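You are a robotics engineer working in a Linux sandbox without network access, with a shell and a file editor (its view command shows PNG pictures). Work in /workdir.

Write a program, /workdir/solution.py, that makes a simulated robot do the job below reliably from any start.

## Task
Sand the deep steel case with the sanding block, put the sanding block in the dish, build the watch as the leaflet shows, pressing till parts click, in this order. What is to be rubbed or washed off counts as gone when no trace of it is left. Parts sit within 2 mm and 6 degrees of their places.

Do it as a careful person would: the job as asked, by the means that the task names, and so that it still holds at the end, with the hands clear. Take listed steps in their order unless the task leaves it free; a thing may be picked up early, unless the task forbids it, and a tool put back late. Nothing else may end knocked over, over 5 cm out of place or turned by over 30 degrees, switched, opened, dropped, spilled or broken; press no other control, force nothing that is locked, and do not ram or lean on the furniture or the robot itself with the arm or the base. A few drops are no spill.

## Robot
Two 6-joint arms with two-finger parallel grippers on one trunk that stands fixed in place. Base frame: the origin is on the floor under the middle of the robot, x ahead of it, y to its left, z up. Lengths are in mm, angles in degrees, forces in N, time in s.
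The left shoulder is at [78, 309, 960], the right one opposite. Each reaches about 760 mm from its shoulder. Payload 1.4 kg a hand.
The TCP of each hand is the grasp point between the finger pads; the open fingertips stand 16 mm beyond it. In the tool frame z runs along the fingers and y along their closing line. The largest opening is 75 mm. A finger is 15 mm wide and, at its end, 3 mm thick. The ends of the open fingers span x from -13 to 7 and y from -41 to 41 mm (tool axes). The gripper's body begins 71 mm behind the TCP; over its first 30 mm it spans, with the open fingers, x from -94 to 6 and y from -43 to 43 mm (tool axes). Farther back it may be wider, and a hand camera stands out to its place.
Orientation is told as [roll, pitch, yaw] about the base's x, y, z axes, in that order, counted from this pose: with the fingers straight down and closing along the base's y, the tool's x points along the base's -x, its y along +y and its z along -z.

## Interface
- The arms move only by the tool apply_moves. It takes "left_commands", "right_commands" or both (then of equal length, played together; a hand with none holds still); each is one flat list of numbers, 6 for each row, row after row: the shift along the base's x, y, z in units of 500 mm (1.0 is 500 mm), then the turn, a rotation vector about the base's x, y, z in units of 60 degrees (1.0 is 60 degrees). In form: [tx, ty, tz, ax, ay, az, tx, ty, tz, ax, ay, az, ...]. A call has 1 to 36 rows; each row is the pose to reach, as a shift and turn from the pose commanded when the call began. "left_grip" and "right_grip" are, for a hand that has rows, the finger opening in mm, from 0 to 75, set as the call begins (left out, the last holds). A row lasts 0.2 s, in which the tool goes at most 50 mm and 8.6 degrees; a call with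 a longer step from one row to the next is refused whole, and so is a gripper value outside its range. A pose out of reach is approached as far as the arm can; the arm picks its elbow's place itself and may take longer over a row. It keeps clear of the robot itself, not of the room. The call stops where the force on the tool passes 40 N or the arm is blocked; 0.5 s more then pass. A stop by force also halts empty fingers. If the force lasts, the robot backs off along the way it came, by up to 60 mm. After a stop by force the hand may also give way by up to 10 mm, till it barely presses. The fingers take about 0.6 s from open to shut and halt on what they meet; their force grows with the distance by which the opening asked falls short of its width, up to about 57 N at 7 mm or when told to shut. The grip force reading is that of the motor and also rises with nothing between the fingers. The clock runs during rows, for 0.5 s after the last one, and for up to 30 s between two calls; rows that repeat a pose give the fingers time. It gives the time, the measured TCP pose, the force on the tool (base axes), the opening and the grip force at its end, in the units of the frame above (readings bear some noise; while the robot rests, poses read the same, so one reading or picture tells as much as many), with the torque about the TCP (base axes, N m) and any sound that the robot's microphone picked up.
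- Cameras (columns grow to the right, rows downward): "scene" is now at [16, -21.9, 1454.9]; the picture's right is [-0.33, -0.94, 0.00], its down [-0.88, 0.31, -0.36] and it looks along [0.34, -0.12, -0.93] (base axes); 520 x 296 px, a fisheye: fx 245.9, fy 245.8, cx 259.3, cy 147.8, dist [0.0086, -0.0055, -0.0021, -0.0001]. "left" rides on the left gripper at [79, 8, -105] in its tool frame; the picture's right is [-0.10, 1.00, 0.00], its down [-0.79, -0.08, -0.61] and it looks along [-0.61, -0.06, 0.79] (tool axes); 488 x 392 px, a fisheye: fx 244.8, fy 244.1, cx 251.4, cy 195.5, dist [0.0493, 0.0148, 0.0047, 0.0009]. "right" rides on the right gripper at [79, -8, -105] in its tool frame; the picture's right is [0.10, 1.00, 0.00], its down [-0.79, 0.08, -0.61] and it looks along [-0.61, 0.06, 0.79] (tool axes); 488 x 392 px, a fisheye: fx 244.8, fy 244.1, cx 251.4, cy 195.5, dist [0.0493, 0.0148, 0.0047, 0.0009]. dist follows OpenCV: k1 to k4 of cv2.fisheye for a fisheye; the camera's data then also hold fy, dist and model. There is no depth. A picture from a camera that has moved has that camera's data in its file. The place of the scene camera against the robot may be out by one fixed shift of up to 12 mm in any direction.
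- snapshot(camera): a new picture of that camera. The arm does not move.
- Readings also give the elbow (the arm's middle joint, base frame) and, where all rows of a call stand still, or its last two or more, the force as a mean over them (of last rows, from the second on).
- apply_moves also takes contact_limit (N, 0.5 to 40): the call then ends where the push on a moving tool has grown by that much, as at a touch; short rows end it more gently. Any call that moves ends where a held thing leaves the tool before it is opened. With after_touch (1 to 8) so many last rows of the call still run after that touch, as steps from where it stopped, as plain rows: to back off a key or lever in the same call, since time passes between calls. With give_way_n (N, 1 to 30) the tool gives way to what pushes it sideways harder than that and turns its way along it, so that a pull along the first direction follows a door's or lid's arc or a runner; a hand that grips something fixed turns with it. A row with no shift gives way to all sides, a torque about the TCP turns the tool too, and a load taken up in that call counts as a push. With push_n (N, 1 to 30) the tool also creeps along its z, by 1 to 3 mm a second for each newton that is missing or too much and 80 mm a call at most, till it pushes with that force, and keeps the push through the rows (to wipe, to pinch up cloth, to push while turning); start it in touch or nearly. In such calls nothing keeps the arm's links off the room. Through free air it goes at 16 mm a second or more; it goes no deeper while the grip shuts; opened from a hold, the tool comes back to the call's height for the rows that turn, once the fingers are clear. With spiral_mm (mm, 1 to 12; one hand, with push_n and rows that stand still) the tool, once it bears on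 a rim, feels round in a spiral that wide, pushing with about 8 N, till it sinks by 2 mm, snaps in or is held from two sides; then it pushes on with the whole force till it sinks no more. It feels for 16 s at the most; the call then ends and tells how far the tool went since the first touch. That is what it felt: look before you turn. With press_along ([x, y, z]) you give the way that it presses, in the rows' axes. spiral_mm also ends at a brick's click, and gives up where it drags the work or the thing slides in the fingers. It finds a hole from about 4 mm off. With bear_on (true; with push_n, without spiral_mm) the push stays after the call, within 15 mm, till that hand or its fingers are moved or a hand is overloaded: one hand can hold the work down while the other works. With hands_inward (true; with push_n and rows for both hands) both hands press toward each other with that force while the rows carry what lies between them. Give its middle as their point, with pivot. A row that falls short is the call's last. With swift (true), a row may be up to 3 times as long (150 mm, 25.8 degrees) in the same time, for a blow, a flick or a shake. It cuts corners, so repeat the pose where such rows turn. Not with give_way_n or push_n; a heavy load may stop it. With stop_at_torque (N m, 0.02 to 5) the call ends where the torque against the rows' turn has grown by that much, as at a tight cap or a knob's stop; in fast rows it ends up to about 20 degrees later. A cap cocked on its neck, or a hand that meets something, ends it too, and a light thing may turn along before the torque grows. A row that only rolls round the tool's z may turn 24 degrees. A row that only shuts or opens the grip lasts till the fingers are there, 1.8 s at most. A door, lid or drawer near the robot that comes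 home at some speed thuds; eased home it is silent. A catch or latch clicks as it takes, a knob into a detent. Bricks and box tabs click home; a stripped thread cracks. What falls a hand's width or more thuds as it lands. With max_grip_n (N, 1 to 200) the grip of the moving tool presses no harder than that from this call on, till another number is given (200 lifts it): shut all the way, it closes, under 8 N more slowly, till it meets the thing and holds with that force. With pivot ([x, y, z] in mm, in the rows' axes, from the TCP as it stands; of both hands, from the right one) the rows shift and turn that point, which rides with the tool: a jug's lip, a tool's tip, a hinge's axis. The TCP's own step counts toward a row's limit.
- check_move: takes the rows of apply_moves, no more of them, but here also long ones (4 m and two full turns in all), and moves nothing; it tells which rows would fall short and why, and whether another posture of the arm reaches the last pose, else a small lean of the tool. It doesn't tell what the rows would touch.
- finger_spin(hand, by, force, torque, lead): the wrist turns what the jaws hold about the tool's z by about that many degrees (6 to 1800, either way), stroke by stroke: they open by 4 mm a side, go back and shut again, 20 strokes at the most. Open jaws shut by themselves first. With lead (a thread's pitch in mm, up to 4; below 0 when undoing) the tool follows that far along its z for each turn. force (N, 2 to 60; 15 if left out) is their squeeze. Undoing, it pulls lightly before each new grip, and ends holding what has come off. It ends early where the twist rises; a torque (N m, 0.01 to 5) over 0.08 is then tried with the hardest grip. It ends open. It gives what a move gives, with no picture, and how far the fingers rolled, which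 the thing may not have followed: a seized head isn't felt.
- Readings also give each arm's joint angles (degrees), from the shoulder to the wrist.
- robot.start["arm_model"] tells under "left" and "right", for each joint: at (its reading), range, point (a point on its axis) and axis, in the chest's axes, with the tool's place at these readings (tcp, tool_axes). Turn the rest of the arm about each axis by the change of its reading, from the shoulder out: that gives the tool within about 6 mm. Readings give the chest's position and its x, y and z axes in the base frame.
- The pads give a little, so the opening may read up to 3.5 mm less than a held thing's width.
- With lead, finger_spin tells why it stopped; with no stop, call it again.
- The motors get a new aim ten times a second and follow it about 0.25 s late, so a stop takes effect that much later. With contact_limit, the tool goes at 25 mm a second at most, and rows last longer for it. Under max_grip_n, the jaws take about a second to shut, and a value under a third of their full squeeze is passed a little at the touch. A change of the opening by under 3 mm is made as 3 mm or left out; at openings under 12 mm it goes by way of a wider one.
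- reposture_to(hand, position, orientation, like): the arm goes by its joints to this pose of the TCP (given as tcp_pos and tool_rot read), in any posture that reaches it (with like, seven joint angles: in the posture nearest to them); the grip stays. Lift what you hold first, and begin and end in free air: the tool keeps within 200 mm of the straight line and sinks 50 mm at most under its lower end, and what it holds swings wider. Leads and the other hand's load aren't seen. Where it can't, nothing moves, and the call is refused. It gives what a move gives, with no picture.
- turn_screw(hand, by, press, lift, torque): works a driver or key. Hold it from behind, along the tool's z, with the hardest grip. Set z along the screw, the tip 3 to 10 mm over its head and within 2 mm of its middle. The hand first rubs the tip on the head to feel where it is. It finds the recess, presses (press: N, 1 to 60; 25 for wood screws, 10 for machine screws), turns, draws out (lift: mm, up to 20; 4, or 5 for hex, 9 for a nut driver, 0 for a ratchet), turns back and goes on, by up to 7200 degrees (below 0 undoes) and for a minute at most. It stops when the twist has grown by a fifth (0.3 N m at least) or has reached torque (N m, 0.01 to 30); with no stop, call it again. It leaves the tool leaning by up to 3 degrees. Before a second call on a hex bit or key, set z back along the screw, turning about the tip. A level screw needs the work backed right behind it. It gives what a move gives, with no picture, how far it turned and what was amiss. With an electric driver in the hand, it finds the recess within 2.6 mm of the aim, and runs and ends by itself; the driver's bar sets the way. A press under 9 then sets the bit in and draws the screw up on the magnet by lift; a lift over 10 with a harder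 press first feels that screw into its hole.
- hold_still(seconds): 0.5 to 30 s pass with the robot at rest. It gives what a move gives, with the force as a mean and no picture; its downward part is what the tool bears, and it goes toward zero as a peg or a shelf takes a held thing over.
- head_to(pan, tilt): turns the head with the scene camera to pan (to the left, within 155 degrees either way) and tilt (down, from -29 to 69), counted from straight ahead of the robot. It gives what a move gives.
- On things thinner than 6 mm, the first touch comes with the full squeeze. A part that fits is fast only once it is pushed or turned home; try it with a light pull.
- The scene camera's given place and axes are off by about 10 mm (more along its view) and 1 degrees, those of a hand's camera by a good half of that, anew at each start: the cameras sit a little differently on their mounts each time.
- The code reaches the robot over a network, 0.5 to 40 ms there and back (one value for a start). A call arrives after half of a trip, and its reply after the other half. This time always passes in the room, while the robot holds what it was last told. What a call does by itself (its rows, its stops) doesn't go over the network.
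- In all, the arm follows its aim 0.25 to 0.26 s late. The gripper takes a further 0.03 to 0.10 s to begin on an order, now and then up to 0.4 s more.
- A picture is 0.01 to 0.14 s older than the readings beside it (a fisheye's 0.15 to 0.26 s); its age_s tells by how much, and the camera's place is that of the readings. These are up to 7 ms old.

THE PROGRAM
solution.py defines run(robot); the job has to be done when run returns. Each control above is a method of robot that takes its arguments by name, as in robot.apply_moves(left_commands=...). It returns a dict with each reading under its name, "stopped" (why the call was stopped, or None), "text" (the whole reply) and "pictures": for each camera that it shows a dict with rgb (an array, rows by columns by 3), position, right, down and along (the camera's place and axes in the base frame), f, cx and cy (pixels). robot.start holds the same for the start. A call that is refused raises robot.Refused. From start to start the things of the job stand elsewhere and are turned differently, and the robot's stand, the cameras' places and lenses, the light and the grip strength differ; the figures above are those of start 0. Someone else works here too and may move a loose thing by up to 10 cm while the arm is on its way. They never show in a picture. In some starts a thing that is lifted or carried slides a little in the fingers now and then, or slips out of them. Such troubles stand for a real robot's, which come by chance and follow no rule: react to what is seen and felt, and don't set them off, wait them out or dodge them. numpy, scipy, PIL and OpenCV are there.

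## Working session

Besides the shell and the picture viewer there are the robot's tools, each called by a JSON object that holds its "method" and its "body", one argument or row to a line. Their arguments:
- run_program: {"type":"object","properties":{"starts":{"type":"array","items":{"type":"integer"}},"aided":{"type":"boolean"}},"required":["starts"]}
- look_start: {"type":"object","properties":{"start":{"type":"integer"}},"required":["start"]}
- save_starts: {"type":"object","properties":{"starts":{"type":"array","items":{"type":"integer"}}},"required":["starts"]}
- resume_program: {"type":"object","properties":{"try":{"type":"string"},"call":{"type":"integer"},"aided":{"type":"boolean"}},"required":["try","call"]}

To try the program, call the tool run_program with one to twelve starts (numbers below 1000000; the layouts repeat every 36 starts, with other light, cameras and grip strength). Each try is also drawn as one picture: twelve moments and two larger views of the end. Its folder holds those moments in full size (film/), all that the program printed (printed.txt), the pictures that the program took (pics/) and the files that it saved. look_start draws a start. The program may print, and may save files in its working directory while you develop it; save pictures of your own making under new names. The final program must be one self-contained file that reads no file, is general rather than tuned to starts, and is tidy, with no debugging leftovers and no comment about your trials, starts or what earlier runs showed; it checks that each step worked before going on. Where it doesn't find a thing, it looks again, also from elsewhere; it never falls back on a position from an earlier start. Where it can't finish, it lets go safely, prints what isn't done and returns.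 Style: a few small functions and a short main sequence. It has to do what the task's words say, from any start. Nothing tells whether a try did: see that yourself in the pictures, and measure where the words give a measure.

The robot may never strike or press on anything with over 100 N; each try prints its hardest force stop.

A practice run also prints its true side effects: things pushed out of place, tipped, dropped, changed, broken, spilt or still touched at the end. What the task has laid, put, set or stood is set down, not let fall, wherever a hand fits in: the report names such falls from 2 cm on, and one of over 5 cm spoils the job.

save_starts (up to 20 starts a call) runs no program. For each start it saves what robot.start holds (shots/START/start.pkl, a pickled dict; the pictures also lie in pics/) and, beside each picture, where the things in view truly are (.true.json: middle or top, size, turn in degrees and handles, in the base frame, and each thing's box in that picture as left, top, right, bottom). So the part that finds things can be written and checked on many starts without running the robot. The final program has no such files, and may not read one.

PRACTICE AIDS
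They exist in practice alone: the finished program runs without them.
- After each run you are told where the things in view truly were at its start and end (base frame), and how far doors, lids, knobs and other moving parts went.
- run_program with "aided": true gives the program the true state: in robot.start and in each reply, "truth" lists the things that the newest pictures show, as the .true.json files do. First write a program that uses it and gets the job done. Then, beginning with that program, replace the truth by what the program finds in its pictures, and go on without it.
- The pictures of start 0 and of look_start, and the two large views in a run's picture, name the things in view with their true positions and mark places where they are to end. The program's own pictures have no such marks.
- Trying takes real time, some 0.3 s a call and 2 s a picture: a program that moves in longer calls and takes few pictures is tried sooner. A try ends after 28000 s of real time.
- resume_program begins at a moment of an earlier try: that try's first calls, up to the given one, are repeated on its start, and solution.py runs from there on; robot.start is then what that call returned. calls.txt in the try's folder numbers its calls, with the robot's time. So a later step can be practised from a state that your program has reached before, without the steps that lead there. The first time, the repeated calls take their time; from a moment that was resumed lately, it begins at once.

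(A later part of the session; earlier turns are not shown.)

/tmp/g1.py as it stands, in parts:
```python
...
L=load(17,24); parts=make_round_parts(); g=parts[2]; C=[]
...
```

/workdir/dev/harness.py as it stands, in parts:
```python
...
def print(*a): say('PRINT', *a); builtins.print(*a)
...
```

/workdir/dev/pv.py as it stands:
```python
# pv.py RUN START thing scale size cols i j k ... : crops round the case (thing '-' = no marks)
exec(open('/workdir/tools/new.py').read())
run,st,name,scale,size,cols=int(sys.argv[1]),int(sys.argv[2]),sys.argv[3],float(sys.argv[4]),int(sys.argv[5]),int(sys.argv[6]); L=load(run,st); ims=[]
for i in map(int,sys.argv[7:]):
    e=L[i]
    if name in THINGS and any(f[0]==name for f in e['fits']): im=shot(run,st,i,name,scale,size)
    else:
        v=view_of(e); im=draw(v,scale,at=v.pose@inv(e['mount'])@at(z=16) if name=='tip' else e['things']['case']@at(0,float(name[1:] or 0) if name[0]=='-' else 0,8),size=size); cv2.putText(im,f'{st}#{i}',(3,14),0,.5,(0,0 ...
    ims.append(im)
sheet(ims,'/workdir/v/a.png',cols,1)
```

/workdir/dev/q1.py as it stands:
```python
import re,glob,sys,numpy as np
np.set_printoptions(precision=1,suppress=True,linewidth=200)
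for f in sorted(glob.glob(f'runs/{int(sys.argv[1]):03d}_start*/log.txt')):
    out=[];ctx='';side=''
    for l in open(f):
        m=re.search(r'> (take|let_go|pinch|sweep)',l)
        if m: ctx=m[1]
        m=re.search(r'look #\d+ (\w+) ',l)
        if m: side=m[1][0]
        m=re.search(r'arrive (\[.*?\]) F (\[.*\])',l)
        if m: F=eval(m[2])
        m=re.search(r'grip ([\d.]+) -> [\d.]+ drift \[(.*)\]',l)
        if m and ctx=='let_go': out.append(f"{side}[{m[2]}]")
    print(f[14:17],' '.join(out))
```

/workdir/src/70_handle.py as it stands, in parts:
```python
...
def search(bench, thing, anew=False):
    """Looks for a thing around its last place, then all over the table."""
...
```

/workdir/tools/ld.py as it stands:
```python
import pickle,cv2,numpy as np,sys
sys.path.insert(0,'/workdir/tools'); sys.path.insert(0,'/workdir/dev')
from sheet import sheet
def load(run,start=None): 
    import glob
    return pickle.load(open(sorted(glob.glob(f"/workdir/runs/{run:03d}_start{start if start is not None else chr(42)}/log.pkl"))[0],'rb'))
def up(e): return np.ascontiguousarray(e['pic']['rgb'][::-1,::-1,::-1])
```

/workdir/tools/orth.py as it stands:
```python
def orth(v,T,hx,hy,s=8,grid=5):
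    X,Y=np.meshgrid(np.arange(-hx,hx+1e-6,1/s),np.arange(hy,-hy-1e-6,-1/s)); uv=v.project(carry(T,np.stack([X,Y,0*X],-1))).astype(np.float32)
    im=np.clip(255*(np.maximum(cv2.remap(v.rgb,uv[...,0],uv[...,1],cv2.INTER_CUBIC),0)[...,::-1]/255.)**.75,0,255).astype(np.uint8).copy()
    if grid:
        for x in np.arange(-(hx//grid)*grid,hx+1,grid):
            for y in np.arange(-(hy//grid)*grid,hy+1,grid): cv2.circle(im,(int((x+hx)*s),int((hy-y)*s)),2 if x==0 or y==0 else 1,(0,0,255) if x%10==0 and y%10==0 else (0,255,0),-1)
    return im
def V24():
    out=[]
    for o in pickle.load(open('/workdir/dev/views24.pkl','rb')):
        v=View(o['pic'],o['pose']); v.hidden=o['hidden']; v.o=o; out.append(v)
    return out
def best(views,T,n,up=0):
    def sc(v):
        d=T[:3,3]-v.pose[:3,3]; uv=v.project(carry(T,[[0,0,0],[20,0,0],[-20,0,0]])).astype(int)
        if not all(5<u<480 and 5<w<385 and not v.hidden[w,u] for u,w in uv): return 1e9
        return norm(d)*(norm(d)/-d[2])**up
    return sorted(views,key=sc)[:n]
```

```bash
cd /workdir; P='TR\|TEXT\|PRINT\|STEP [6-9]\|STEP 10\|stage\| case (\|drift\|> pinch\|> spin' W=175 ./ev 55 291 | awk '/STEP 6/{f=1} f' | head -80
```

```text
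 269.8 STEP 6 @138
 282.5 case (0.1 -0.1 21.7 y-0 t0.0) T[2 0 22..33 y-90 t0] E[0.1 -0.1 -0.4 0.0d]
 296.9 grip 0 -> 35.8 drift [-0.5 -1.2 -0.2]
 299.6 > land left case (0 0 11 y-0 t0.0) [0.90 0.90 2.50] @157
 323.2 grip 45 -> 44.8 drift [0.1 -1.4 0.7]
 347.2 case (0.1 0.4 21.7 y-0 t0.0) T[2 1 22..33 y-90 t0] E[0.1 -0.6 -0.4 0.0d]
 347.2 STEP 7 @186
 369.4 grip 0 -> 38.8 drift [0.3 0.6 0.1]
 372 > land left case (0 0 14.8 y30 t0.0) [0.80 0.80 1.60] @204
 401.1 grip 48 -> 47.8 drift [0 0.4 0.2]
 404.7 TR before case 2,1 y-90 t0 z22..33 | dial 0,2 y-90 t0 z24..31 | glass 0,1 y-55 t0 z33..38
 425.4 stage 5 tip 4 F [-3.9, 2.4, 3.9]
 427.2 stage 11 tip 2.8 F [5, -3.5, 8.8]
 428.1 stage 18 tip 2.2 F [2, -0.9, 9.6]
 429 stage 26 tip 1.9 F [-5.6, 3.5, 9.9]
 430.3 TEXT ['heard: snap', 'stopped in row 3 (left hand): the arm was blocked (hand on something outside); the commanded pose is now the measured one'] [-9.1, 5.4, 3.1] width
 430.3 stage 38 tip 6.4 F [-9.1, 5.4, 3.1]
 432.8 TR after clicks 1 case 2,1 y-90 t0 z22..33 | dial 0,1 y-90 t0 z24..31 | glass 0,1 y-55 t0 z32..37
 432.8 STEP 8 @252
 492.4 grip 0 -> 45.2 drift [-0.3 0.4 0]
 495.1 > land left case (0 0 15.8 y90 t0.0) [0.80 0.80 1.60] @296
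 519.8 grip 54.5 -> 54.2 drift [0.3 0.1 0]
 523.4 TR before case 2,1 y-98 t0 z22..33 | dial 0,2 y-94 t0 z24..31 | glass 0,1 y-62 t0 z32..37 | bezel 0,1 y28 t0 z32..39
 542.4 stage 5 tip 6.4 F [9.9, -5.7, 4.1]
 543.9 stage 11 tip 4.1 F [-1.8, 0.6, 7.8]
 544.8 stage 18 tip 3.9 F [-2.6, 1.5, 9.6]
 545.8 stage 26 tip 3.8 F [-2.3, 1.1, 9.9]
 547.1 TEXT ['heard: snap', 'stopped in row 3 (left hand): the arm was blocked (hand on something outside); the commanded pose is now the measured one'] [-10, 6.4, 1.4] width 
 547.1 stage 38 tip 7.6 F [-10, 6.4, 1.4]
 549.5 TR after clicks 1 case 2,1 y-98 t0 z22..33 | dial 0,2 y-94 t0 z24..31 | glass 0,1 y-62 t0 z32..37 | bezel 0,1 y26 t0 z31..38
 549.5 STEP 9 @337
 557.8 case (0.1 0.8 21.7 y-8 t0.0) T[2 1 22..33 y-98 t0] E[0.1 -0.5 -0.4 0.0d]
 557.8 > pinch bezel 8.00 @341
 590.5 grip 0 -> 45.8 drift [-0.5 -0.9 -0.3]
 594.3 grip 56 -> 55.8 drift [0.1 -1.1 0.8]
 603.9 case (0.2 0.5 21.7 y-2 t0.0) T[3 0 22..33 y-90 t0] E[-0.8 0.5 -0.4 -2.0d]
 655 grip 0 -> 20.2 drift [0.2 0.2 -5.1]
 682.1 grip 30.5 -> 30.2 drift [-2 -0.2 0.7]
 728.9 grip 0 -> 20 drift [-0.1 -0.5 -0.7]
 731.6 > land left case (0 24 5.5 y90 t0.0) [0.45 1 2.50] @427
 770.7 grip 30.5 -> 31 drift [-2 1 -4.2]
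 774.2 TR before case 2,-1 y-88 t0 z22..33 | dial 0,0 y-86 t0 z24..31 | glass 0,-1 y-53 t0 z32..37 | bezel 0,-1 y36 t0 z31..38 | buckle 2,65 y-95 t1 z22..28
 799.3 stage 5 tip 10 F [-1.8, 0.9, 3.0]
 801 stage 11 tip 8.4 F [7, -2.8, 9.5]
 802 stage 18 tip 8 F [-2.6, 1, 10.2]
 802.9 stage 26 tip 7.9 F [1.3, -0.1, 10.7]
 804.2 TEXT ['heard: snap', 'stopped in row 3 (left hand): the arm was blocked (hand on something outside); the commanded pose is now the measured one'] [-10.8, 5.6, 1.8] widt
 804.2 stage 38 tip 13.6 F [-10.8, 5.6, 1.8]
 806.6 TR after clicks 1 case 2,-1 y-88 t0 z22..33 | dial 0,0 y-86 t0 z24..31 | glass 0,-1 y-53 t0 z32..37 | bezel 0,-1 y36 t0 z31..38 | buckle 2,66 y-94 t0 z22..26
 806.6 STEP 10 @485
 815 case (0.2 0.5 21.7 y8 t0.0) T[2 1 22..33 y-82 t0] E[0.1 -0.2 -0.4 0.0d]
 815 > pinch bezel -8.00 @489
 835.6 grip 0 -> 45.2 drift [0.1 0 -1.9]
 840.2 grip 56 -> 56.5 drift [-0.9 0.4 -0.7]
 853.5 case (0.2 0.5 21.7 y-2 t0.0) T[1 0 22..33 y-90 t0] E[1.2 0.5 -0.4 -2.0d]
 895.6 grip 0 -> 19.8 drift [0.8 0.4 -5.2]
 898.2 > land right case (0 -24 5.5 y-90 t7.0) [0.45 1 2.50] @531
 941.8 grip 29 -> 28.8 drift [-0.2 -0.9 0.6]
 945.4 TR before case 2,1 y-89 t0 z22..33 | dial 0,2 y-107 t0 z24..31 | glass 0,1 y-54 t0 z32..37 | bezel 0,1 y35 t0 z31..38 | buckle 4,67 y-96 t0 z22..26 | tail -3,-80 y-92 t
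 970.5 stage 5 tip 10.2 F [-5.8, -3.4, 5.0]
 972.1 stage 11 tip 8.6 F [-7.7, -5.3, 8.5]
 973 stage 18 tip 9 F [2.8, 2.1, 9.0]
 974 stage 26 tip 9.1 F [-0.6, -0.1, 7.1]
 975.3 TEXT ['heard: snap', 'stopped in row 3 (right hand): the arm was blocked (hand on something outside); the commanded pose is now the measured one'] [-8.6, -5.8, 3.2] wid
 975.3 stage 38 tip 13.9 F [-8.6, -5.8, 3.2]
 977.7 TR after clicks 1 case 2,1 y-89 t0 z22..33 | dial 0,1 y-108 t0 z24..31 | glass 0,1 y-54 t0 z32..37 | bezel 0,1 y35 t0 z31..38 | buckle 3,67 y-96 t0 z22..26 | tail -2,-8
```

```bash
cd /workdir; ./lg 55 293 'STEP 7' 75 | grep -v "detect \(parts\|dish\|strap rest\|buckle\)" | cut -c1-215
```

```text
 385.1 STEP 7 @203
 385.1 > fit_cover glass 5 8 @203
 385.1 > take glass 0.00 [] @203
 385.1 route glass left tool (-64.4 202.4 35.4 y-15 t8.0) lean 8 goal 0 cpu 0.3
 408.5 detect glass ok #37 1.00 q 0.25 next [] (-67.9 202.6 16.3 y0 t0.2) T[-68 203 17..22 y-76 t0] E[-0.1 -0.4 -0.1]
 408.5 look #37 left (-61.3 202 47.7 y-15.1 t8.2) holder 0.95 shift [0.6 -0.2 0.5]
 408.5 detect glass any ok #37 1.00 q 1.00 next [0] (-67.9 202.6 16.3 y0 t0.2) T[-68 203 17..22 y-76 t0] E[-0.1 -0.4 -0.1]
 408.5 route glass left tool (-66.8 202.3 34.3 y-15 t7.8) lean 8 goal 0 cpu 0.3
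 414.2 arrive [-0.6 0.3 -1.8] F [1.0, -0.4, 0.5]
 419.3 arrive [0.2 -0.5 -0.7] F [-0.6, 0.9, 0.4]
 420.4 detect glass ok #38 0.88 q 0.92 next [] (-67.2 202.4 16.3 y0 t0.2) T[-68 203 17..22 y-76 t0] E[0.6 -0.6 -0.1]
 420.4 look #38 left (-64.1 201.1 17.9 y-14.8 t7.9) holder 0.90 shift [0.2 0 0.1]
 422 grip 0 -> 39.1 drift [0.6 0.4 0.1]
 424.6 look #39 left (-66.3 202.6 35.2 y-14.8 t7.5) holder 0.97 shift [-0.1 0.2 -0.1] | load q 0.78 d [-0.1 -0.2 0][-0.2 0 0] at (-70.1 203.4 33.7 y-0.1 t0.5) T[-71 203 34..40 y-76 t0] E[0.7 0.4 -0.7]
 424.6 route glass left tool (-68.3 203.1 51.1 y-14.8 t7.5) lean 8 goal 8 cpu 0.0
 424.6 > land left case (0 0 14.8 y-120 t0.0) [0.80 0.80 1.60] @225
 439.5 look #40 left (-3 -1.1 45.6 y-134.2 t8.0) holder 0.95 shift [0 0.7 -0.4] | load q 0.53 d [0.1 0 -0][-0.1 0.2 -0] at (-0.5 1.7 44 y-119.5 t0.4) T[0 2 44..49 y165 t0] E[-0.7 -0.3 -0.4]
 444.2 arrive [0 -0.4 1.1] F [1.7, -0.7, -0.5]
 445.4 look #41 left (-2.4 -2.8 39.1 y-134.4 t8.2) holder 0.95 shift [0.2 0.3 -0.1] | load q 0.67 d [0 0.1 -0.1][0 0 0] at (0.3 0 37.4 y-119.7 t0.0) T[0 0 38..43 y165 t0] E[0.1 0 0.0]
 445.4 > let_go left @237
 446.9 grip 48 -> 48 drift [-0.5 0.9 -0.3]
 450.4 detect glass nothing
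 450.4 look #42 left (-2.8 -2.7 60.2 y-134.5 t8.2) holder 0.95 shift [-0.6 -0.8 -0]
 450.4 > click_in glass [.] 8 @242
 450.4 TR before case 2,0 y-90 t0 z22..33 | dial 0,0 y-90 t0 z24..31 | glass 0,0 y165 t0 z33..38
 450.4 > press glass 8 @242
 462.6 detect glass nothing
 462.6 look #43 left (-0.9 -0.4 44.6 y-0.8 t7.6) holder 0.96 shift [-1.9 -1.3 0]
 467.5 arrive [0.4 -0.2 1] F [1.5, -1.6, 0.9]
 468.6 detect glass nothing
 468.6 look #44 left (3.1 -0.5 41.5 y-0.4 t8.1) holder 0.96 shift [-0.5 0 -0.1]
 470.1 stage 5 tip 4.1 F [0.3, -1.0, 4.7]
 471.6 stage 11 tip 2.7 F [-1.6, 1.5, 10.1]
 472.7 stage 18 tip 1.4 F [-2.6, 1.9, 13.9]
 473.6 stage 26 tip 1.3 F [2.0, -2.2, 15.0]
 474.8 TEXT ['heard: snap', 'stopped in row 2 (left hand): the arm was blocked (hand on something outside); the commanded pose is now the measured one'] [0.2, -0.4, 2.1] width 9.2
 474.8 stage 38 tip 3.5 F [0.2, -0.4, 2.1]
 477.2 TR after clicks 1 case 1,0 y-89 t0 z22..33 | dial -1,0 y-90 t0 z24..31 | glass -1,0 y165 t0 z32..37
 477.2 < click_in True
 477.2 STEP 8 @261
 477.2 > fit_cover bezel 6.80 39 @261
 477.2 > take bezel 0.00 [] @261
 477.2 route bezel left tool (-50.1 135.6 36 y0 t8.0) lean 8 goal 0 cpu 0.3
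 487.1 detect bezel ok #46 0.63 q 0.74 next [] (-51.3 135.4 16.9 y0 t0.1) T[-51 135 17..24 y-76 t0] E[-0.5 0.4 0.4]
 487.1 look #46 left (-52.5 138.6 30 y0 t6.7) holder 0.86 shift [-1.2 0.2 -0.8]
 487.1 detect bezel any ok #46 0.63 q 0.74 next [0.29] (-51.3 135.4 16.9 y0 t0.1) T[-51 135 17..24 y-76 t0] E[-0.5 0.4 0.4]
 487.1 route bezel left tool (-50.2 135.4 36.1 y0 t8.0) lean 8 goal 0 cpu 0.3
 493 arrive [1.1 -1.2 0.2] F [-0.1, -0.3, 0.3]
 494.1 detect bezel ok #47 0.60 q 0.71 next [] (-51.2 135.2 16.7 y0 t0.1) T[-51 135 17..24 y-76 t0] E[-0.4 0.2 0.2]
 494.1 look #47 left (-46.6 134.2 20.5 y0.3 t8.3) holder 0.83 shift [0.3 0.1 -0.1]
 495.7 grip 0 -> 45.5 drift [-1.5 0.4 -1.5]
 498.4 look #48 left (-48.1 134.6 37.8 y0.3 t7.7) holder 0.83 shift [0.6 -0.4 0.8] | load q 0.77 d [-0.2 -0.1 0.1][0.2 -0.4 -0] at (-51.3 134.5 35.5 y0.1 t0.5) T[-52 134 36..44 y-76 t1] E[0.5 0.5 -1.0
 498.4 route bezel left tool (-50.2 134.5 53.7 y0.3 t7.7) lean 7 goal 0 cpu 0.0
 498.4 > land left case (0 0 15.8 y0 t0.0) [0.80 0.80 1.60] @275
 509.9 look #49 left (4 1.1 50.1 y0.1 t7.4) holder 0.90 shift [0.7 1 0.3] | load q 0.48 d [0 0 -0][0.1 0 -0] at (0.8 1 47.8 y-0.1 t0.2) T[0 1 48..56 y-77 t1] E[0.6 0 -0.7]
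 514.8 arrive [1.4 0.6 0.3] F [2.3, -1.9, 0.3]
 519.5 arrive [0 0.6 -0.7] F [1.3, -2.0, -0.1]
 520.6 look #50 left (1.4 -0.7 38.9 y0.1 t7.4) holder 0.90 shift [-1.2 -0.9 -0.2] | load q 0.58 d [0.1 0.1 0][0 0.1 -0] at (-1.7 -0.7 36.6 y-0.2 t0.3) T[-2 -1 37..44 y-77 t1] E[0.1 0.3 -0.9]
 525.5 arrive [-0.2 1 -1.1] F [2.4, -2.3, -1.2]
 526.6 look #51 left (2.4 0.2 38.7 y0.2 t7.5) holder 0.90 shift [-0.1 -0.1 -0] | load q 0.56 d [0.1 0 0][0.1 0.1 -0] at (-0.6 0.3 36.4 y0 t0.3) T[-1 0 36..44 y-77 t1] E[0.2 0.3 -0.1]
 526.6 > let_go left @297
 528.1 grip 54.5 -> 54.5 drift [-1.4 0.8 -2]
 531.7 detect bezel NO #52 0.22 q 0.37 next [] (-7.1 1.2 36.9 y0 t0.2) T[-4 0 21..38 y-75 t10] E[-3.3 1.2 10.4]
 531.7 look #52 left (1.1 1.3 59.9 y0.2 t7.4) holder 0.88 shift [0.5 0.2 0.2]
 531.7 > click_in bezel [.] 39 @302
 531.7 TR before bezel -4,0 y-75 t10 z21..38
 531.7 > press bezel 39 @302
 535.2 look #53 left (4.3 -0.8 47.7 y0.2 t7.9) holder 0.88 shift [0.3 0.4 0.8]
 540.1 arrive [1.1 -0.2 1.1] F [1.7, -1.9, -0.2]
 541.2 look #54 left (3.5 -0.8 42.8 y0 t7.9) holder 0.88 shift [-0.8 -0.4 -0.4]
 542.9 stage 5 tip 0.6 F [-0.7, 0.0, 3.3]
 546.2 TR after clicks 0 bezel -4,0 y-75 t10 z21..38
```

```bash
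cd /workdir; cat > dev/k4.py <<'E'
# k4.py RUN START from to name... : truth per look
import pickle,sys
r,s,a,b=map(int,sys.argv[1:5]); L=pickle.load(open(f'runs/{r:03d}_start{s}/log.pkl','rb'))
for i in range(a,min(b+1,len(L))):
    e=L[i]; out=[]
    for n in sys.argv[5:]:
        t=next((t for k,t in e['truth'].items() if n in k),None)
        out.append(f"{n} -" if not t else f"{n} {t['centre'][0]:.0f},{t['centre'][1]:.0f} y{t['yaw']:.0f} t{t['tilt']:.0f} z{t['foot_top_z'][0]-740:.0f}..{t['foot_top_z'][1]-740:.0f}")
    print(i,round(e['clock']),e['tag'][-28:],' | '.join(out))
E
python3 dev/k4.py 55 293 45 58 case dial glass bezel; python3 dev/pv.py 55 293 - 2.5 100 4 49 50 51 52 >/dev/null
```

```text
45 477 fit_cover/click_in/press case 421,-50 y-89 t0 z22..33 | dial 419,-50 y-90 t0 z24..31 | glass 419,-50 y165 t0 z32..37 | bezel 369,85 y-76 t0 z17..24
46 487 lay_on_case/fetch/take/hover case 388,0 y-85 t34 z-5..40 | dial 386,0 y-93 t34 z2..30 | glass 383,0 y172 t34 z8..35 | bezel 369,85 y-76 t0 z17..24
47 494 ay_on_case/fetch/take/settle case 388,0 y-85 t34 z-5..40 | dial 386,0 y-93 t34 z2..30 | glass 383,0 y172 t34 z8..35 | bezel 369,85 y-76 t0 z17..24
48 498 cover/lay_on_case/fetch/take case 388,0 y-85 t34 z-5..40 | dial 386,0 y-93 t34 z2..30 | glass 383,0 y172 t34 z8..35 | bezel 368,84 y-76 t1 z36..44
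49 510 fit_cover/lay_on_case/land case 388,0 y-85 t34 z-5..40 | dial 386,0 y-93 t34 z2..30 | glass 383,0 y172 t34 z8..35 | bezel 420,-49 y-77 t1 z48..56
50 521 over/lay_on_case/land/settle case 388,0 y-85 t34 z-5..40 | dial 386,0 y-93 t34 z2..30 | glass 383,0 y172 t34 z8..35 | bezel 418,-51 y-77 t1 z37..44
51 527 over/lay_on_case/land/settle case 388,0 y-85 t34 z-5..40 | dial 386,0 y-93 t34 z2..30 | glass 383,0 y172 t34 z8..35 | bezel 419,-50 y-77 t1 z36..44
52 532 fit_cover/lay_on_case case 388,0 y-85 t34 z-5..40 | dial 386,0 y-93 t34 z2..30 | glass 383,0 y172 t34 z8..35 | bezel 416,-50 y-75 t10 z21..38
53 535 t_cover/click_in/press/press case 388,0 y-85 t34 z-5..40 | dial 386,0 y-93 t34 z2..30 | glass 383,0 y172 t34 z8..35 | bezel 416,-50 y-75 t10 z21..38
54 541 /click_in/press/press/settle case 388,0 y-85 t34 z-5..40 | dial 386,0 y-93 t34 z2..30 | glass 383,0 y172 t34 z8..35 | bezel 416,-50 y-75 t10 z21..38
55 546 fit_cover/click_in/press case 388,0 y-85 t34 z-5..40 | dial 386,0 y-93 t34 z2..30 | glass 383,0 y172 t34 z8..35 | bezel 416,-50 y-75 t10 z21..38
56 576 fit_cover/click_in/look_at case 388,0 y-85 t34 z-5..40 | dial 386,0 y-93 t34 z2..30 | glass 383,0 y172 t34 z8..35 | bezel 416,-50 y-75 t10 z21..38
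57 589 lay_on_case/fetch/take/hover case 388,0 y-85 t34 z-5..40 | dial 386,0 y-93 t34 z2..30 | glass 383,0 y172 t34 z8..35 | bezel 416,-50 y-75 t10 z21..38
58 603 ch/take/hover/search/look_at case 388,0 y-85 t34 z-5..40 | dial 386,0 y-93 t34 z2..30 | glass 383,0 y172 t34 z8..35 | bezel 416,-50 y-75 t10 z21..38
```

View /workdir/v/a.png

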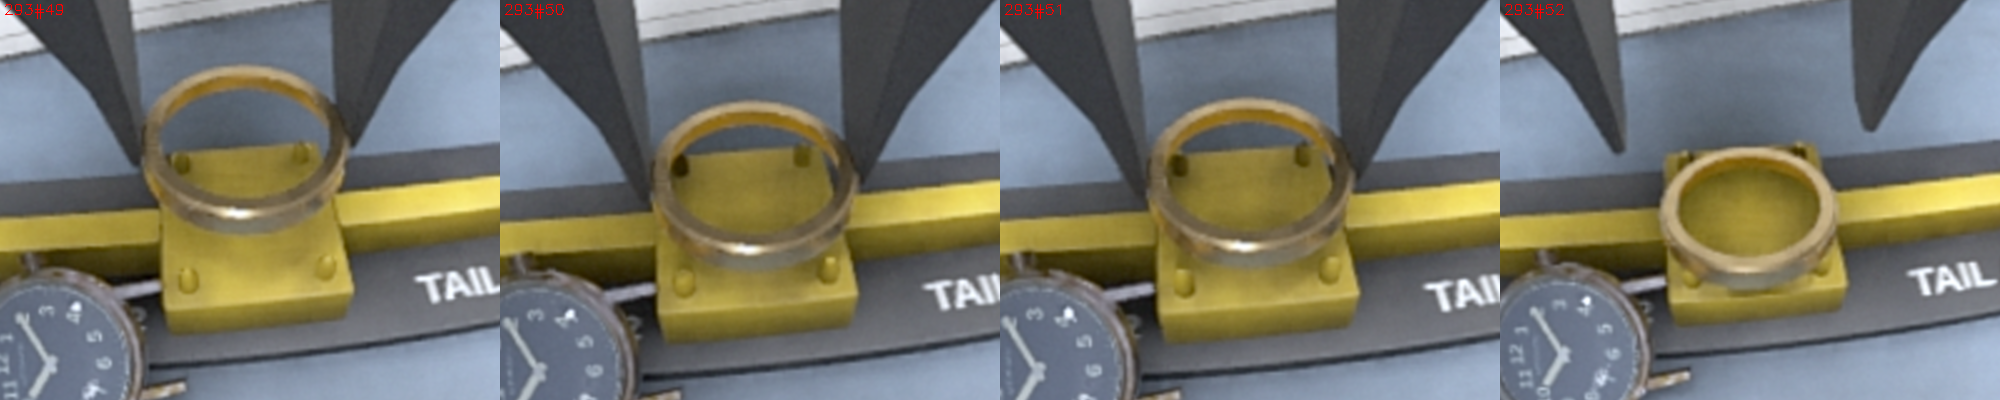

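```bash
cd /workdir; python3 dev/k4.py 55 291 76 104 case dial buckle tail | cut -c1-190; grep -n "press\|snap" runs/014_start*/printed.txt | head -30 | cut -c1-200
```

```text
76 798 /click_in/press/press/settle case 572,49 y-88 t0 z22..33 | dial 570,50 y-86 t0 z24..31 | buckle 572,115 y-95 t1 z22..28 | tail -
77 807 fit_strap/click_in/press case 572,49 y-88 t0 z22..33 | dial 570,50 y-86 t0 z24..31 | buckle 572,116 y-94 t0 z22..26 | tail -
78 815 fit_strap/straighten/look_at case 572,51 y-82 t0 z22..33 | dial 570,52 y-80 t0 z24..31 | buckle 566,117 y-89 t0 z22..26 | tail 457,-152 y-77 t0 z17..21
79 828 fit_strap/straighten/pinch case 572,51 y-82 t0 z22..33 | dial 570,52 y-80 t0 z24..31 | buckle 566,117 y-89 t0 z22..26 | tail 457,-152 y-77 t0 z17..21
80 834 trap/straighten/pinch/settle case 572,51 y-82 t0 z22..33 | dial 570,52 y-80 t0 z24..31 | buckle 566,117 y-89 t0 z22..26 | tail 457,-152 y-77 t0 z17..21
81 854 fit_strap/straighten/look_at case 571,50 y-90 t0 z22..33 | dial 569,51 y-88 t0 z24..31 | buckle 574,116 y-97 t0 z22..26 | tail 457,-152 y-77 t0 z17..21
82 883 lay_on_case/fetch/take/hover case 571,50 y-90 t0 z22..33 | dial 569,51 y-88 t0 z24..31 | buckle 574,116 y-97 t0 z22..26 | tail 457,-152 y-77 t0 z17..21
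83 892 ay_on_case/fetch/take/settle case 571,50 y-90 t0 z22..33 | dial 569,51 y-88 t0 z24..31 | buckle 574,116 y-97 t0 z22..26 | tail 457,-152 y-77 t0 z17..21
84 898 strap/lay_on_case/fetch/take case 571,50 y-90 t0 z22..33 | dial 569,51 y-88 t0 z24..31 | buckle 574,116 y-97 t0 z22..26 | tail 456,-157 y-76 t1 z33..37
85 909 fit_strap/lay_on_case/land case 571,50 y-90 t0 z22..33 | dial 569,51 y-88 t0 z24..31 | buckle 574,116 y-97 t0 z22..26 | tail 569,-32 y-92 t7 z47..55
86 924 trap/lay_on_case/land/settle case 572,51 y-89 t0 z22..33 | dial 570,52 y-108 t0 z24..31 | buckle 574,117 y-96 t0 z22..26 | tail 568,-31 y-92 t7 z26..34
87 940 trap/lay_on_case/land/settle case 572,51 y-89 t0 z22..33 | dial 570,52 y-108 t0 z24..31 | buckle 574,117 y-96 t0 z22..26 | tail 566,-30 y-92 t7 z25..35
88 945 fit_strap/lay_on_case case 572,51 y-89 t0 z22..33 | dial 570,52 y-107 t0 z24..31 | buckle 574,117 y-96 t0 z22..26 | tail 567,-30 y-92 t4 z22..32
89 957 t_strap/click_in/press/press case 572,51 y-89 t0 z22..33 | dial 570,52 y-107 t0 z24..31 | buckle 574,117 y-96 t0 z22..26 | tail 567,-30 y-92 t4 z22..32
90 968 /click_in/press/press/settle case 572,51 y-88 t0 z22..34 | dial 570,51 y-107 t0 z24..32 | buckle 573,117 y-95 t0 z22..27 | tail 569,-30 y-92 t0 z23..28
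91 978 fit_strap/click_in/press case 572,51 y-89 t0 z22..33 | dial 570,51 y-108 t0 z24..31 | buckle 573,117 y-96 t0 z22..26 | tail 568,-30 y-93 t0 z22..26
92 987 put_block_away/look_at case 572,49 y-89 t0 z22..33 | dial 570,50 y-107 t0 z24..31 | buckle 573,116 y-95 t0 z22..26 | tail 568,-32 y-92 t0 z22..26
```

```bash
cd /workdir; P='TR\|TEXT\|PRINT\|STEP [6-9]\|STEP 10\| case (.*T\[\|drift\|> pinch\|> spin' W=215 ./ev 55 305 | awk '/STEP 9/{f=1} f' | sed 's/| glass[^|]*| bezel[^|]*//' | head -50; python3 dev/q1.py 55
```

```text
 977.6 STEP 9 @567
 988.4 case (0.2 -0.1 21.7 y-6 t0.0) T[3 1 22..33 y-92 t0] E[-0.8 -1.3 -0.4 -4.0d]
 988.4 > pinch bezel 6.00 @572
1015.2 grip 0 -> 45.6 drift [-1.2 0 -1.7]
1019.2 grip 56 -> 55.7 drift [-0.2 0.5 -1.3]
1030.2 case (0.2 0 21.7 y2 t0.0) T[2 1 22..33 y-86 t0] E[0.2 -0.9 -0.4 -2.0d]
1059.3 grip 0 -> 19.7 drift [1.1 -0.4 -1.1]
1077.7 grip 30.5 -> 30.8 drift [-0.6 0.3 -1]
1081.3 TR before case 2,1 y-86 t0 z22..33 | dial 0,1 y-89 t0 z24..31 | buckle -3,67 y-88 t1 z22..28
1110 TEXT ['heard: snap', 'stopped in row 3 (left hand): the arm was blocked (hand on something outside); the commanded pose is now the measured one'] [-0.9, 0.5, 1.4] width 37.8
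1112.5 TR after clicks 1 case 1,0 y-88 t0 z22..33 | dial -1,0 y-91 t0 z24..31 | buckle -2,67 y-90 t0 z22..26
1112.5 STEP 10 @655
1142.9 case (0.2 0 21.7 y-10 t0.0) T[1 0 22..33 y-88 t0] E[1.1 -0.4 -0.4 -12.0d]
1142.9 > pinch bezel 10.00 @664
1187.8 grip 0 -> 45.4 drift [-0.3 -0.3 -1.6]
1191.6 grip 56 -> 56.4 drift [-0.1 0.5 -0.5]
1223.5 case (0.2 0 21.7 y-1.5 t0.0) T[2 1 22..33 y-82 t0] E[0.2 -1.1 -0.4 -9.5d]
1243.6 grip 0 -> 19.7 drift [1 0.7 -1]
1275.1 grip 29 -> 28.6 drift [0.3 -0.5 0.1]
1278.7 TR before case 2,1 y-82 t0 z22..34 | dial 0,1 y-86 t0 z24..31 | buckle -8,67 y-84 t0 z22..26 | tail 1,-81 y-91 t4 z22..32
1324.3 TEXT ['heard: snap', 'stopped in row 3 (right hand): the arm was blocked (hand on something outside); the commanded pose is now the measured one'] [-3.3, -1.7, 0.5] width 37.7
1326.7 TR after clicks 1 case 2,-1 y-82 t0 z22..33 | dial -1,-1 y-83 t0 z24..31 | buckle -8,65 y-84 t0 z22..26 | tail 17,-80 y-76 t0 z22..26
291 r[-0.4 -0.5 0.4] l[-0.1 0.7 -0.9] l[0.1 -1.4 0.7] l[0 0.4 0.2] l[0.3 0.1 0] r[-2 -0.2 0.7] l[-2 1 -4.2] r[-0.2 -0.9 0.6]
293 r[-1.4 -1.2 0.3] l[0.5 0.6 1.3] r[-0.5 0.4 0.1] l[-0.5 0.9 -0.3] l[-1.4 0.8 -2] r[-0.1 0.2 0] r[-0.4 0.5 -0.1] r[0 0.6 0.5]
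294 r[0.1 -0.3 0.1] l[-0.1 -0.3 0.1] l[-0.1 -0.4 -0.2] l[-0.1 0.1 0] l[-0.9 0 -0.4] l[0.1 0.3 0.1] l[-0.5 0.2 -0.4]
305 l[-0.7 1 -0.8] r[-2.3 -1 -3.3] l[0.5 0.3 -0.1] l[-0.3 -0.4 0.1] l[-1.1 1.3 0.4] l[-1.8 0 0.7] l[0.4 0.2 0.4] l[0.7 -0.4 0.3] r[-0.9 -1.8 0.2] l[-0.6 -0.1 -1.4] l[-0.6 0.3 -1] r[0.3 -0.5 0.1]
307 r[-0.6 -0.3 -0.9] l[1.1 -0.4 0.5] r[-0.3 -1.5 0.5] r[-1.7 -0.4 -3.8] r[-1 0.8 -0.2] l[0.4 -0.9 0.4] r[-0.1 -0.9 -0.9] r[0.1 -0.8 -0.7] r[-0.1 0 0.4] r[0.4 -0.3 1.6]
320 r[-0.4 -0.4 0.2] r[-0.3 -0.5 -0.5] r[0 -0.4 0] r[-0.9 0.1 -0.5] r[-0.2 0.7 0.1] r[0.1 0.8 0.2] r[0 -0.2 -1.1]
```

```bash
cd /workdir; grep -B1 " case (.*T\[" runs/055_start305/log.txt | grep -v "^--" | sed 's/  */ /g' | cut -c1-120; python3 - <<'E'
import re
L=open('/workdir/runs/055_start305/log.txt').read().split('\n')
print([re.search(r'#(\d+)',L[i-1])[1] for i,l in enumerate(L) if re.search(r' case \(.*T\[',l)])
E
```

```text
 377.8 look #30 right (-21.5 1.6 142.8 y74.6 t39.1) holder 0.70 shift [2.2 -0 1.7]
 377.8 case (0.2 -0.1 21.7 y1.0 t0.0) T[2 0 22..33 y-90 t0] E[0.2 -0.0 -0.4 1.0d]
 507.6 look #40 right (-58.2 4.6 145.3 y89.6 t38.8) holder 0.70 shift [0.4 -0.7 0.2]
 507.6 case (0.2 -0.1 21.7 y-0.0 t0.0) T[2 1 22..33 y-91 t0] E[0.2 -1.1 -0.4 1.0d]
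 988.4 look #88 left (-46.7 129.1 29.6 y89.9 t19.9) holder 0.83 shift [-0.4 -0.3 -0.4]
 988.4 case (0.2 -0.1 21.7 y-6.0 t0.0) T[3 1 22..33 y-92 t0] E[-0.8 -1.3 -0.4 -4.0d]
1030.2 look #92 left (-30.8 118.0 47.1 y89.5 t14.9) holder 0.78 shift [0.1 -0.4 -0.2]
1030.2 case (0.2 0.0 21.7 y2.0 t0.0) T[2 1 22..33 y-86 t0] E[0.2 -0.9 -0.4 -2.0d]
1142.9 look #103 right (-28.5 -122.3 53.2 y-89.8 t15.0) holder 0.75 shift [0.4 -0.4 0.6]
1142.9 case (0.2 0.0 21.7 y-10.0 t0.0) T[1 0 22..33 y-88 t0] E[1.1 -0.4 -0.4 -12.0d]
1223.5 look #107 right (-28.8 -120.9 51.1 y-90.0 t15.2) holder 0.74 shift [0.2 -0.5 -0.1]
1223.5 case (0.2 0.0 21.7 y-1.5 t0.0) T[2 1 22..33 y-82 t0] E[0.2 -1.1 -0.4 -9.5d]
['30', '40', '88', '92', '103', '107']
```

```bash
cd /workdir; python3 dev/pv.py 55 305 - 5 50 4 88 92 103 107 >/dev/null; cp v/a.png v/b.png;  python3 dev/pv.py 55 291 - 5 50 4 81 85 87 88 >/dev/null; python3 -c "
import cv2,numpy as np
cv2.imwrite('v/a.png',np.vstack([cv2.imread('v/b.png'),cv2.imread('v/a.png')]))"
```

```text
(no output)
```

View /workdir/v/a.png

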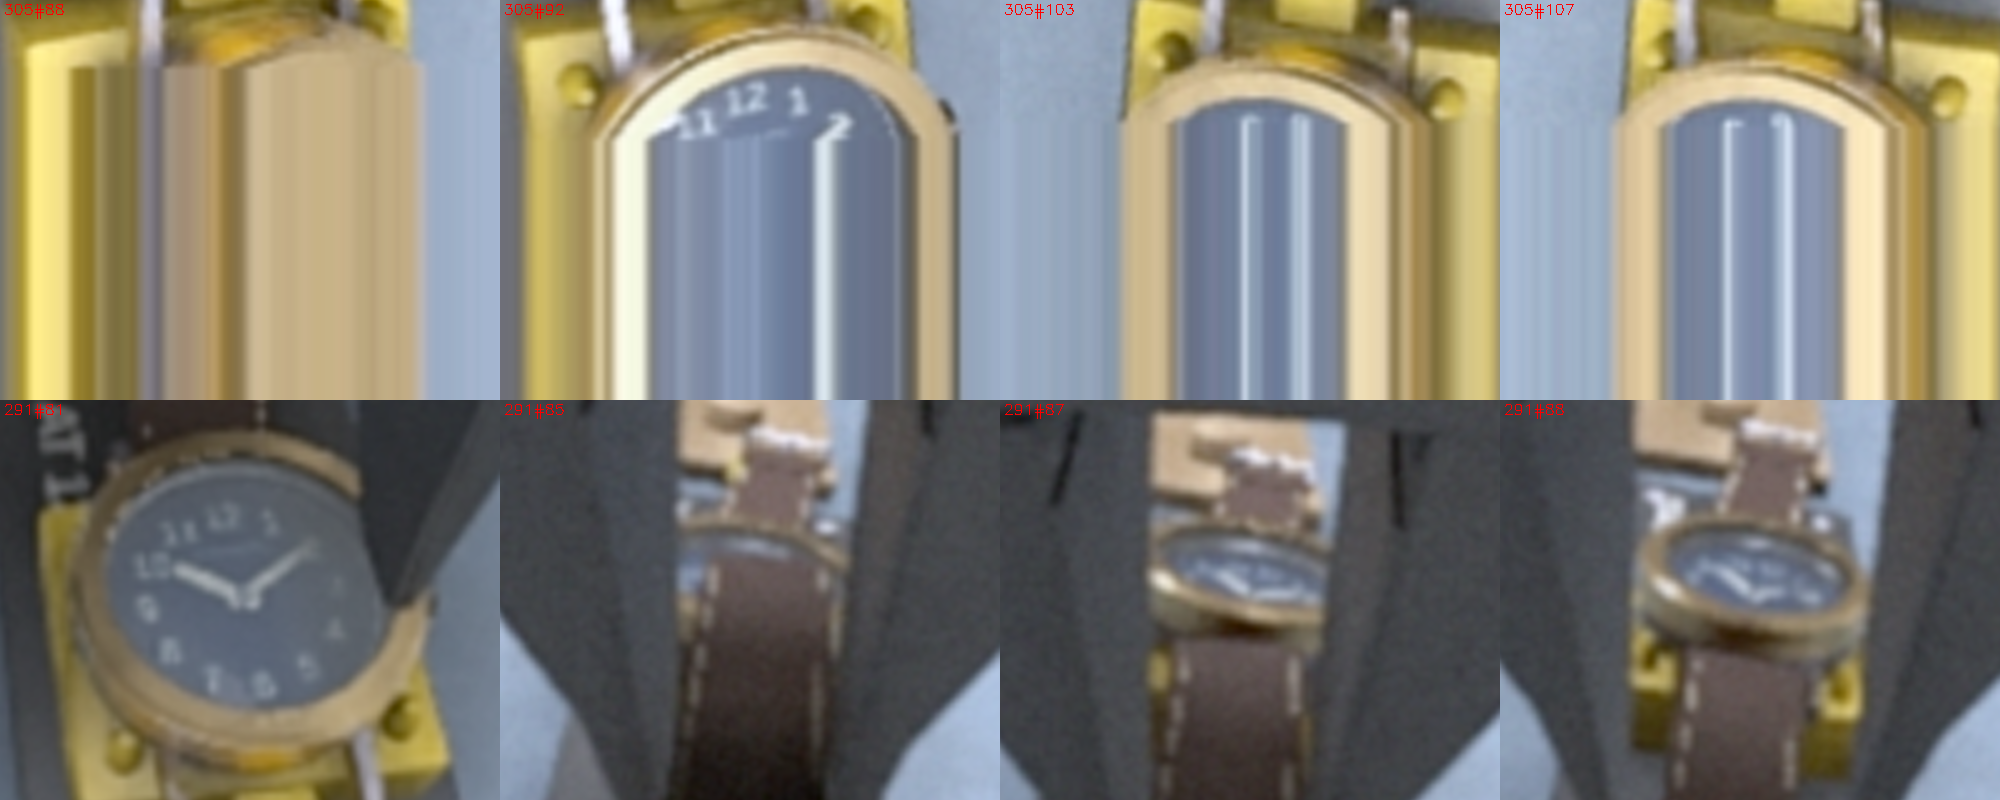

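```bash
cd /workdir; cat tools/new.py | head -60; ls -d runs/04[1-9]* runs/05* | tr '\n' ' '; du -sh runs | cut -f1; df -h /workdir | tail -1
```

```text
import sys,glob; sys.path.insert(0,'/workdir/tools')
from ld import *
for _f in sorted(glob.glob('/workdir/src/*.py')): exec(compile(open(_f).read(),_f,'exec'))
np.set_printoptions(linewidth=200,suppress=True)
def r1(x): return np.round(x,1)
def r2(x): return np.round(x,2)
exec(open('/workdir/tools/orth.py').read())
def table_gain(rgb):
    c=rgb[:200].reshape(-1,3).astype(float); c=c[c.sum(1)>150]; b=(c[:,2]-c[:,0])/c.sum(1); return TABLE_COLOUR/np.median(c[b>np.percentile(b,75)],0)
def V24():
    out=[]; G={}
    O=pickle.load(open('/workdir/dev/views24.pkl','rb'))
    for o in O: G.setdefault((o['start'],o['side']),[]).append(table_gain(o['pic']['rgb']))
    for o in O:
        v=View(o['pic'],o['pose'],np.median(G[o['start'],o['side']],0)); v.hidden|=o['hidden']; v.o=o; out.append(v)
    return out
def mark(v,thing,pose,others=(),reach=2):
    e,_=v.visible_edges(thing,pose,others)
    if len(e)==0: return
    p,n,s=v.trace(e,pose,reach); q=v.project(carry(pose,e[:,:3])); v.marks=getattr(v,'marks',[])+[(q,(abs(((q-p)*n).sum(1))<.8)&(s>3))]
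def draw(v,scale=3,crop=None,at=None,size=60):
    im=cv2.resize(np.clip(255*(v.rgb[...,::-1]/255.)**.75,0,255).astype(np.uint8),None,fx=scale,fy=scale,interpolation=cv2.INTER_CUBIC)
    for q,good in getattr(v,'marks',[]):
        for a,g in zip(q,good): cv2.circle(im,tuple(np.round((a+.5)*scale-.5).astype(int)),1 if scale>2.4 else 0,(0,255,0) if g else (0,0,255),-1)
    if at is not None:
        c=v.project(at[:3,3]); im=cv2.getRectSubPix(im,(int(2*size*scale),int(1.6*size*scale)),tuple(float(a) for a in np.round((c+.5)*scale-.5)))
    im=im[::-1,::-1]
    if crop: im=im[int(crop[1]*scale):int(crop[3]*scale),int(crop[0]*scale):int(crop[2]*scale)]
    return im.copy()
def tune(views,build,p0,sig={},free=None,rounds=(3,2,2),dflt=1.5):
    """fit shape parameters; each view has .T (thing pose), optional .others; free = per-view spread of the pose"""
    keys=list(p0); x0=np.array([p0[k] for k in keys],float); x=x0.copy(); S=np.array([sig.get(k,dflt) for k in keys]); D=lambda x:dict(zip(keys,x))
    for v in views: v.d=np.zeros(6)
    P=lambda v,d:v.T@frame(turn(d[3:]),d[:3]); F=np.array(free if free else [1e-3]*6,float)**-2
    for reach in rounds:
        t=build(D(x)); ts=[build(D(x+1e-4*e)) for e in np.eye(len(x))]; dP=np.array([(u.edges[:,:3]-t.edges[:,:3])/1e-4 for u in ts])
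        t.edges=np.c_[t.edges]; index={tuple(r):i for i,r in enumerate(t.edges)}; xb=x.copy(); obs=[]
        for v in views:
            e,_=v.visible_edges(t,P(v,v.d),getattr(v,'others',()))
            obs.append((np.array([index[tuple(r)] for r in e]),*v.trace(e,P(v,v.d),reach)) if len(e)>5 else None)
        for it in range(4):
            H=np.diag(S**-2.); g=(x-x0)/S**2; back=[]; R=[]; W=[]
            for v,o in zip(views,obs):
                if o is None: back.append(None); continue
                idx,uv,n,st=o; X=t.edges[idx,:3]+np.tensordot(x-xb,dP[:,idx],1); res=lambda X,d:((v.project(carry(P(v,d),X))-uv)*n).sum(1); r=res(X,v.d)
                Jp=np.array([(res(X+.01*d[idx],v.d)-r)/.01 for d in dP]).T; Jc=np.array([(res(X,v.d+1e-3*e)-r)/1e-3 for e in np.eye(6)]).T
                w=np.clip(st/8,0,1)**2/(1+(4*r/reach)**2)**2*4/reach**2
                A=Jc.T@(w[:,None]*Jc)+np.diag(F); B=Jc.T@(w[:,None]*Jp); a=Jc.T@(w*r)+F*v.d; Ai=inv(A)
                H+=Jp.T@(w[:,None]*Jp)-B.T@Ai@B; g+=Jp.T@(w*r)-B.T@Ai@a; back.append((Ai,B,a)); R+=list(abs(r)); W+=list((abs(r)<.8)&(st>3))
            dx=-np.linalg.solve(H,g); x+=dx
            for v,b in zip(views,back):
                if b: v.d=v.d-b[0]@(b[2]+b[1]@dx)
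    print(t.name,len(views),'med',r2(np.median(R)),'q',r2(np.mean(W)),' '.join(f'{k}={a:.2f}({b:.2f})' for k,a,b in zip(keys,x,np.sqrt(np.diag(inv(H))))))
    t=build(D(x))
    for v in views: v.marks=[]; v.fitted=P(v,v.d); mark(v,t,v.fitted,getattr(v,'others',()))
    return D(x)
NAMES={'holder':'deep steel case','case':'deep steel case','parts board':'watch parts board','dial':'dial movement','glass':'domed watch glass','bezel':'fluted bezel'}
def true_pose(name,T):
    t=T.get(NAMES.get(name,name))
    if t is None or 'centre' not in t: return None
runs/041_start253 runs/041_start260 runs/041_start269 runs/041_start284 runs/042_start291 runs/042_start293 runs/042_start306 runs/042_start307 runs/042_start311 runs/042_start322 runs/043_start322 runs/044_start322 runs/045_start322 runs/046_start322 runs/047_start322 runs/048_start322 runs/049_start288 runs/050_start293 runs/051_start306 runs/052_start291 runs/052_start293 runs/052_start294 runs/052_start305 runs/052_start307 runs/052_start322 runs/053_start307 runs/054_start294 runs/055_start291 runs/055_start293 runs/055_start294 runs/055_start305 runs/055_start307 runs/055_start320 6.5G
/dev/vda        252G  9.0G   73G  12% /
```

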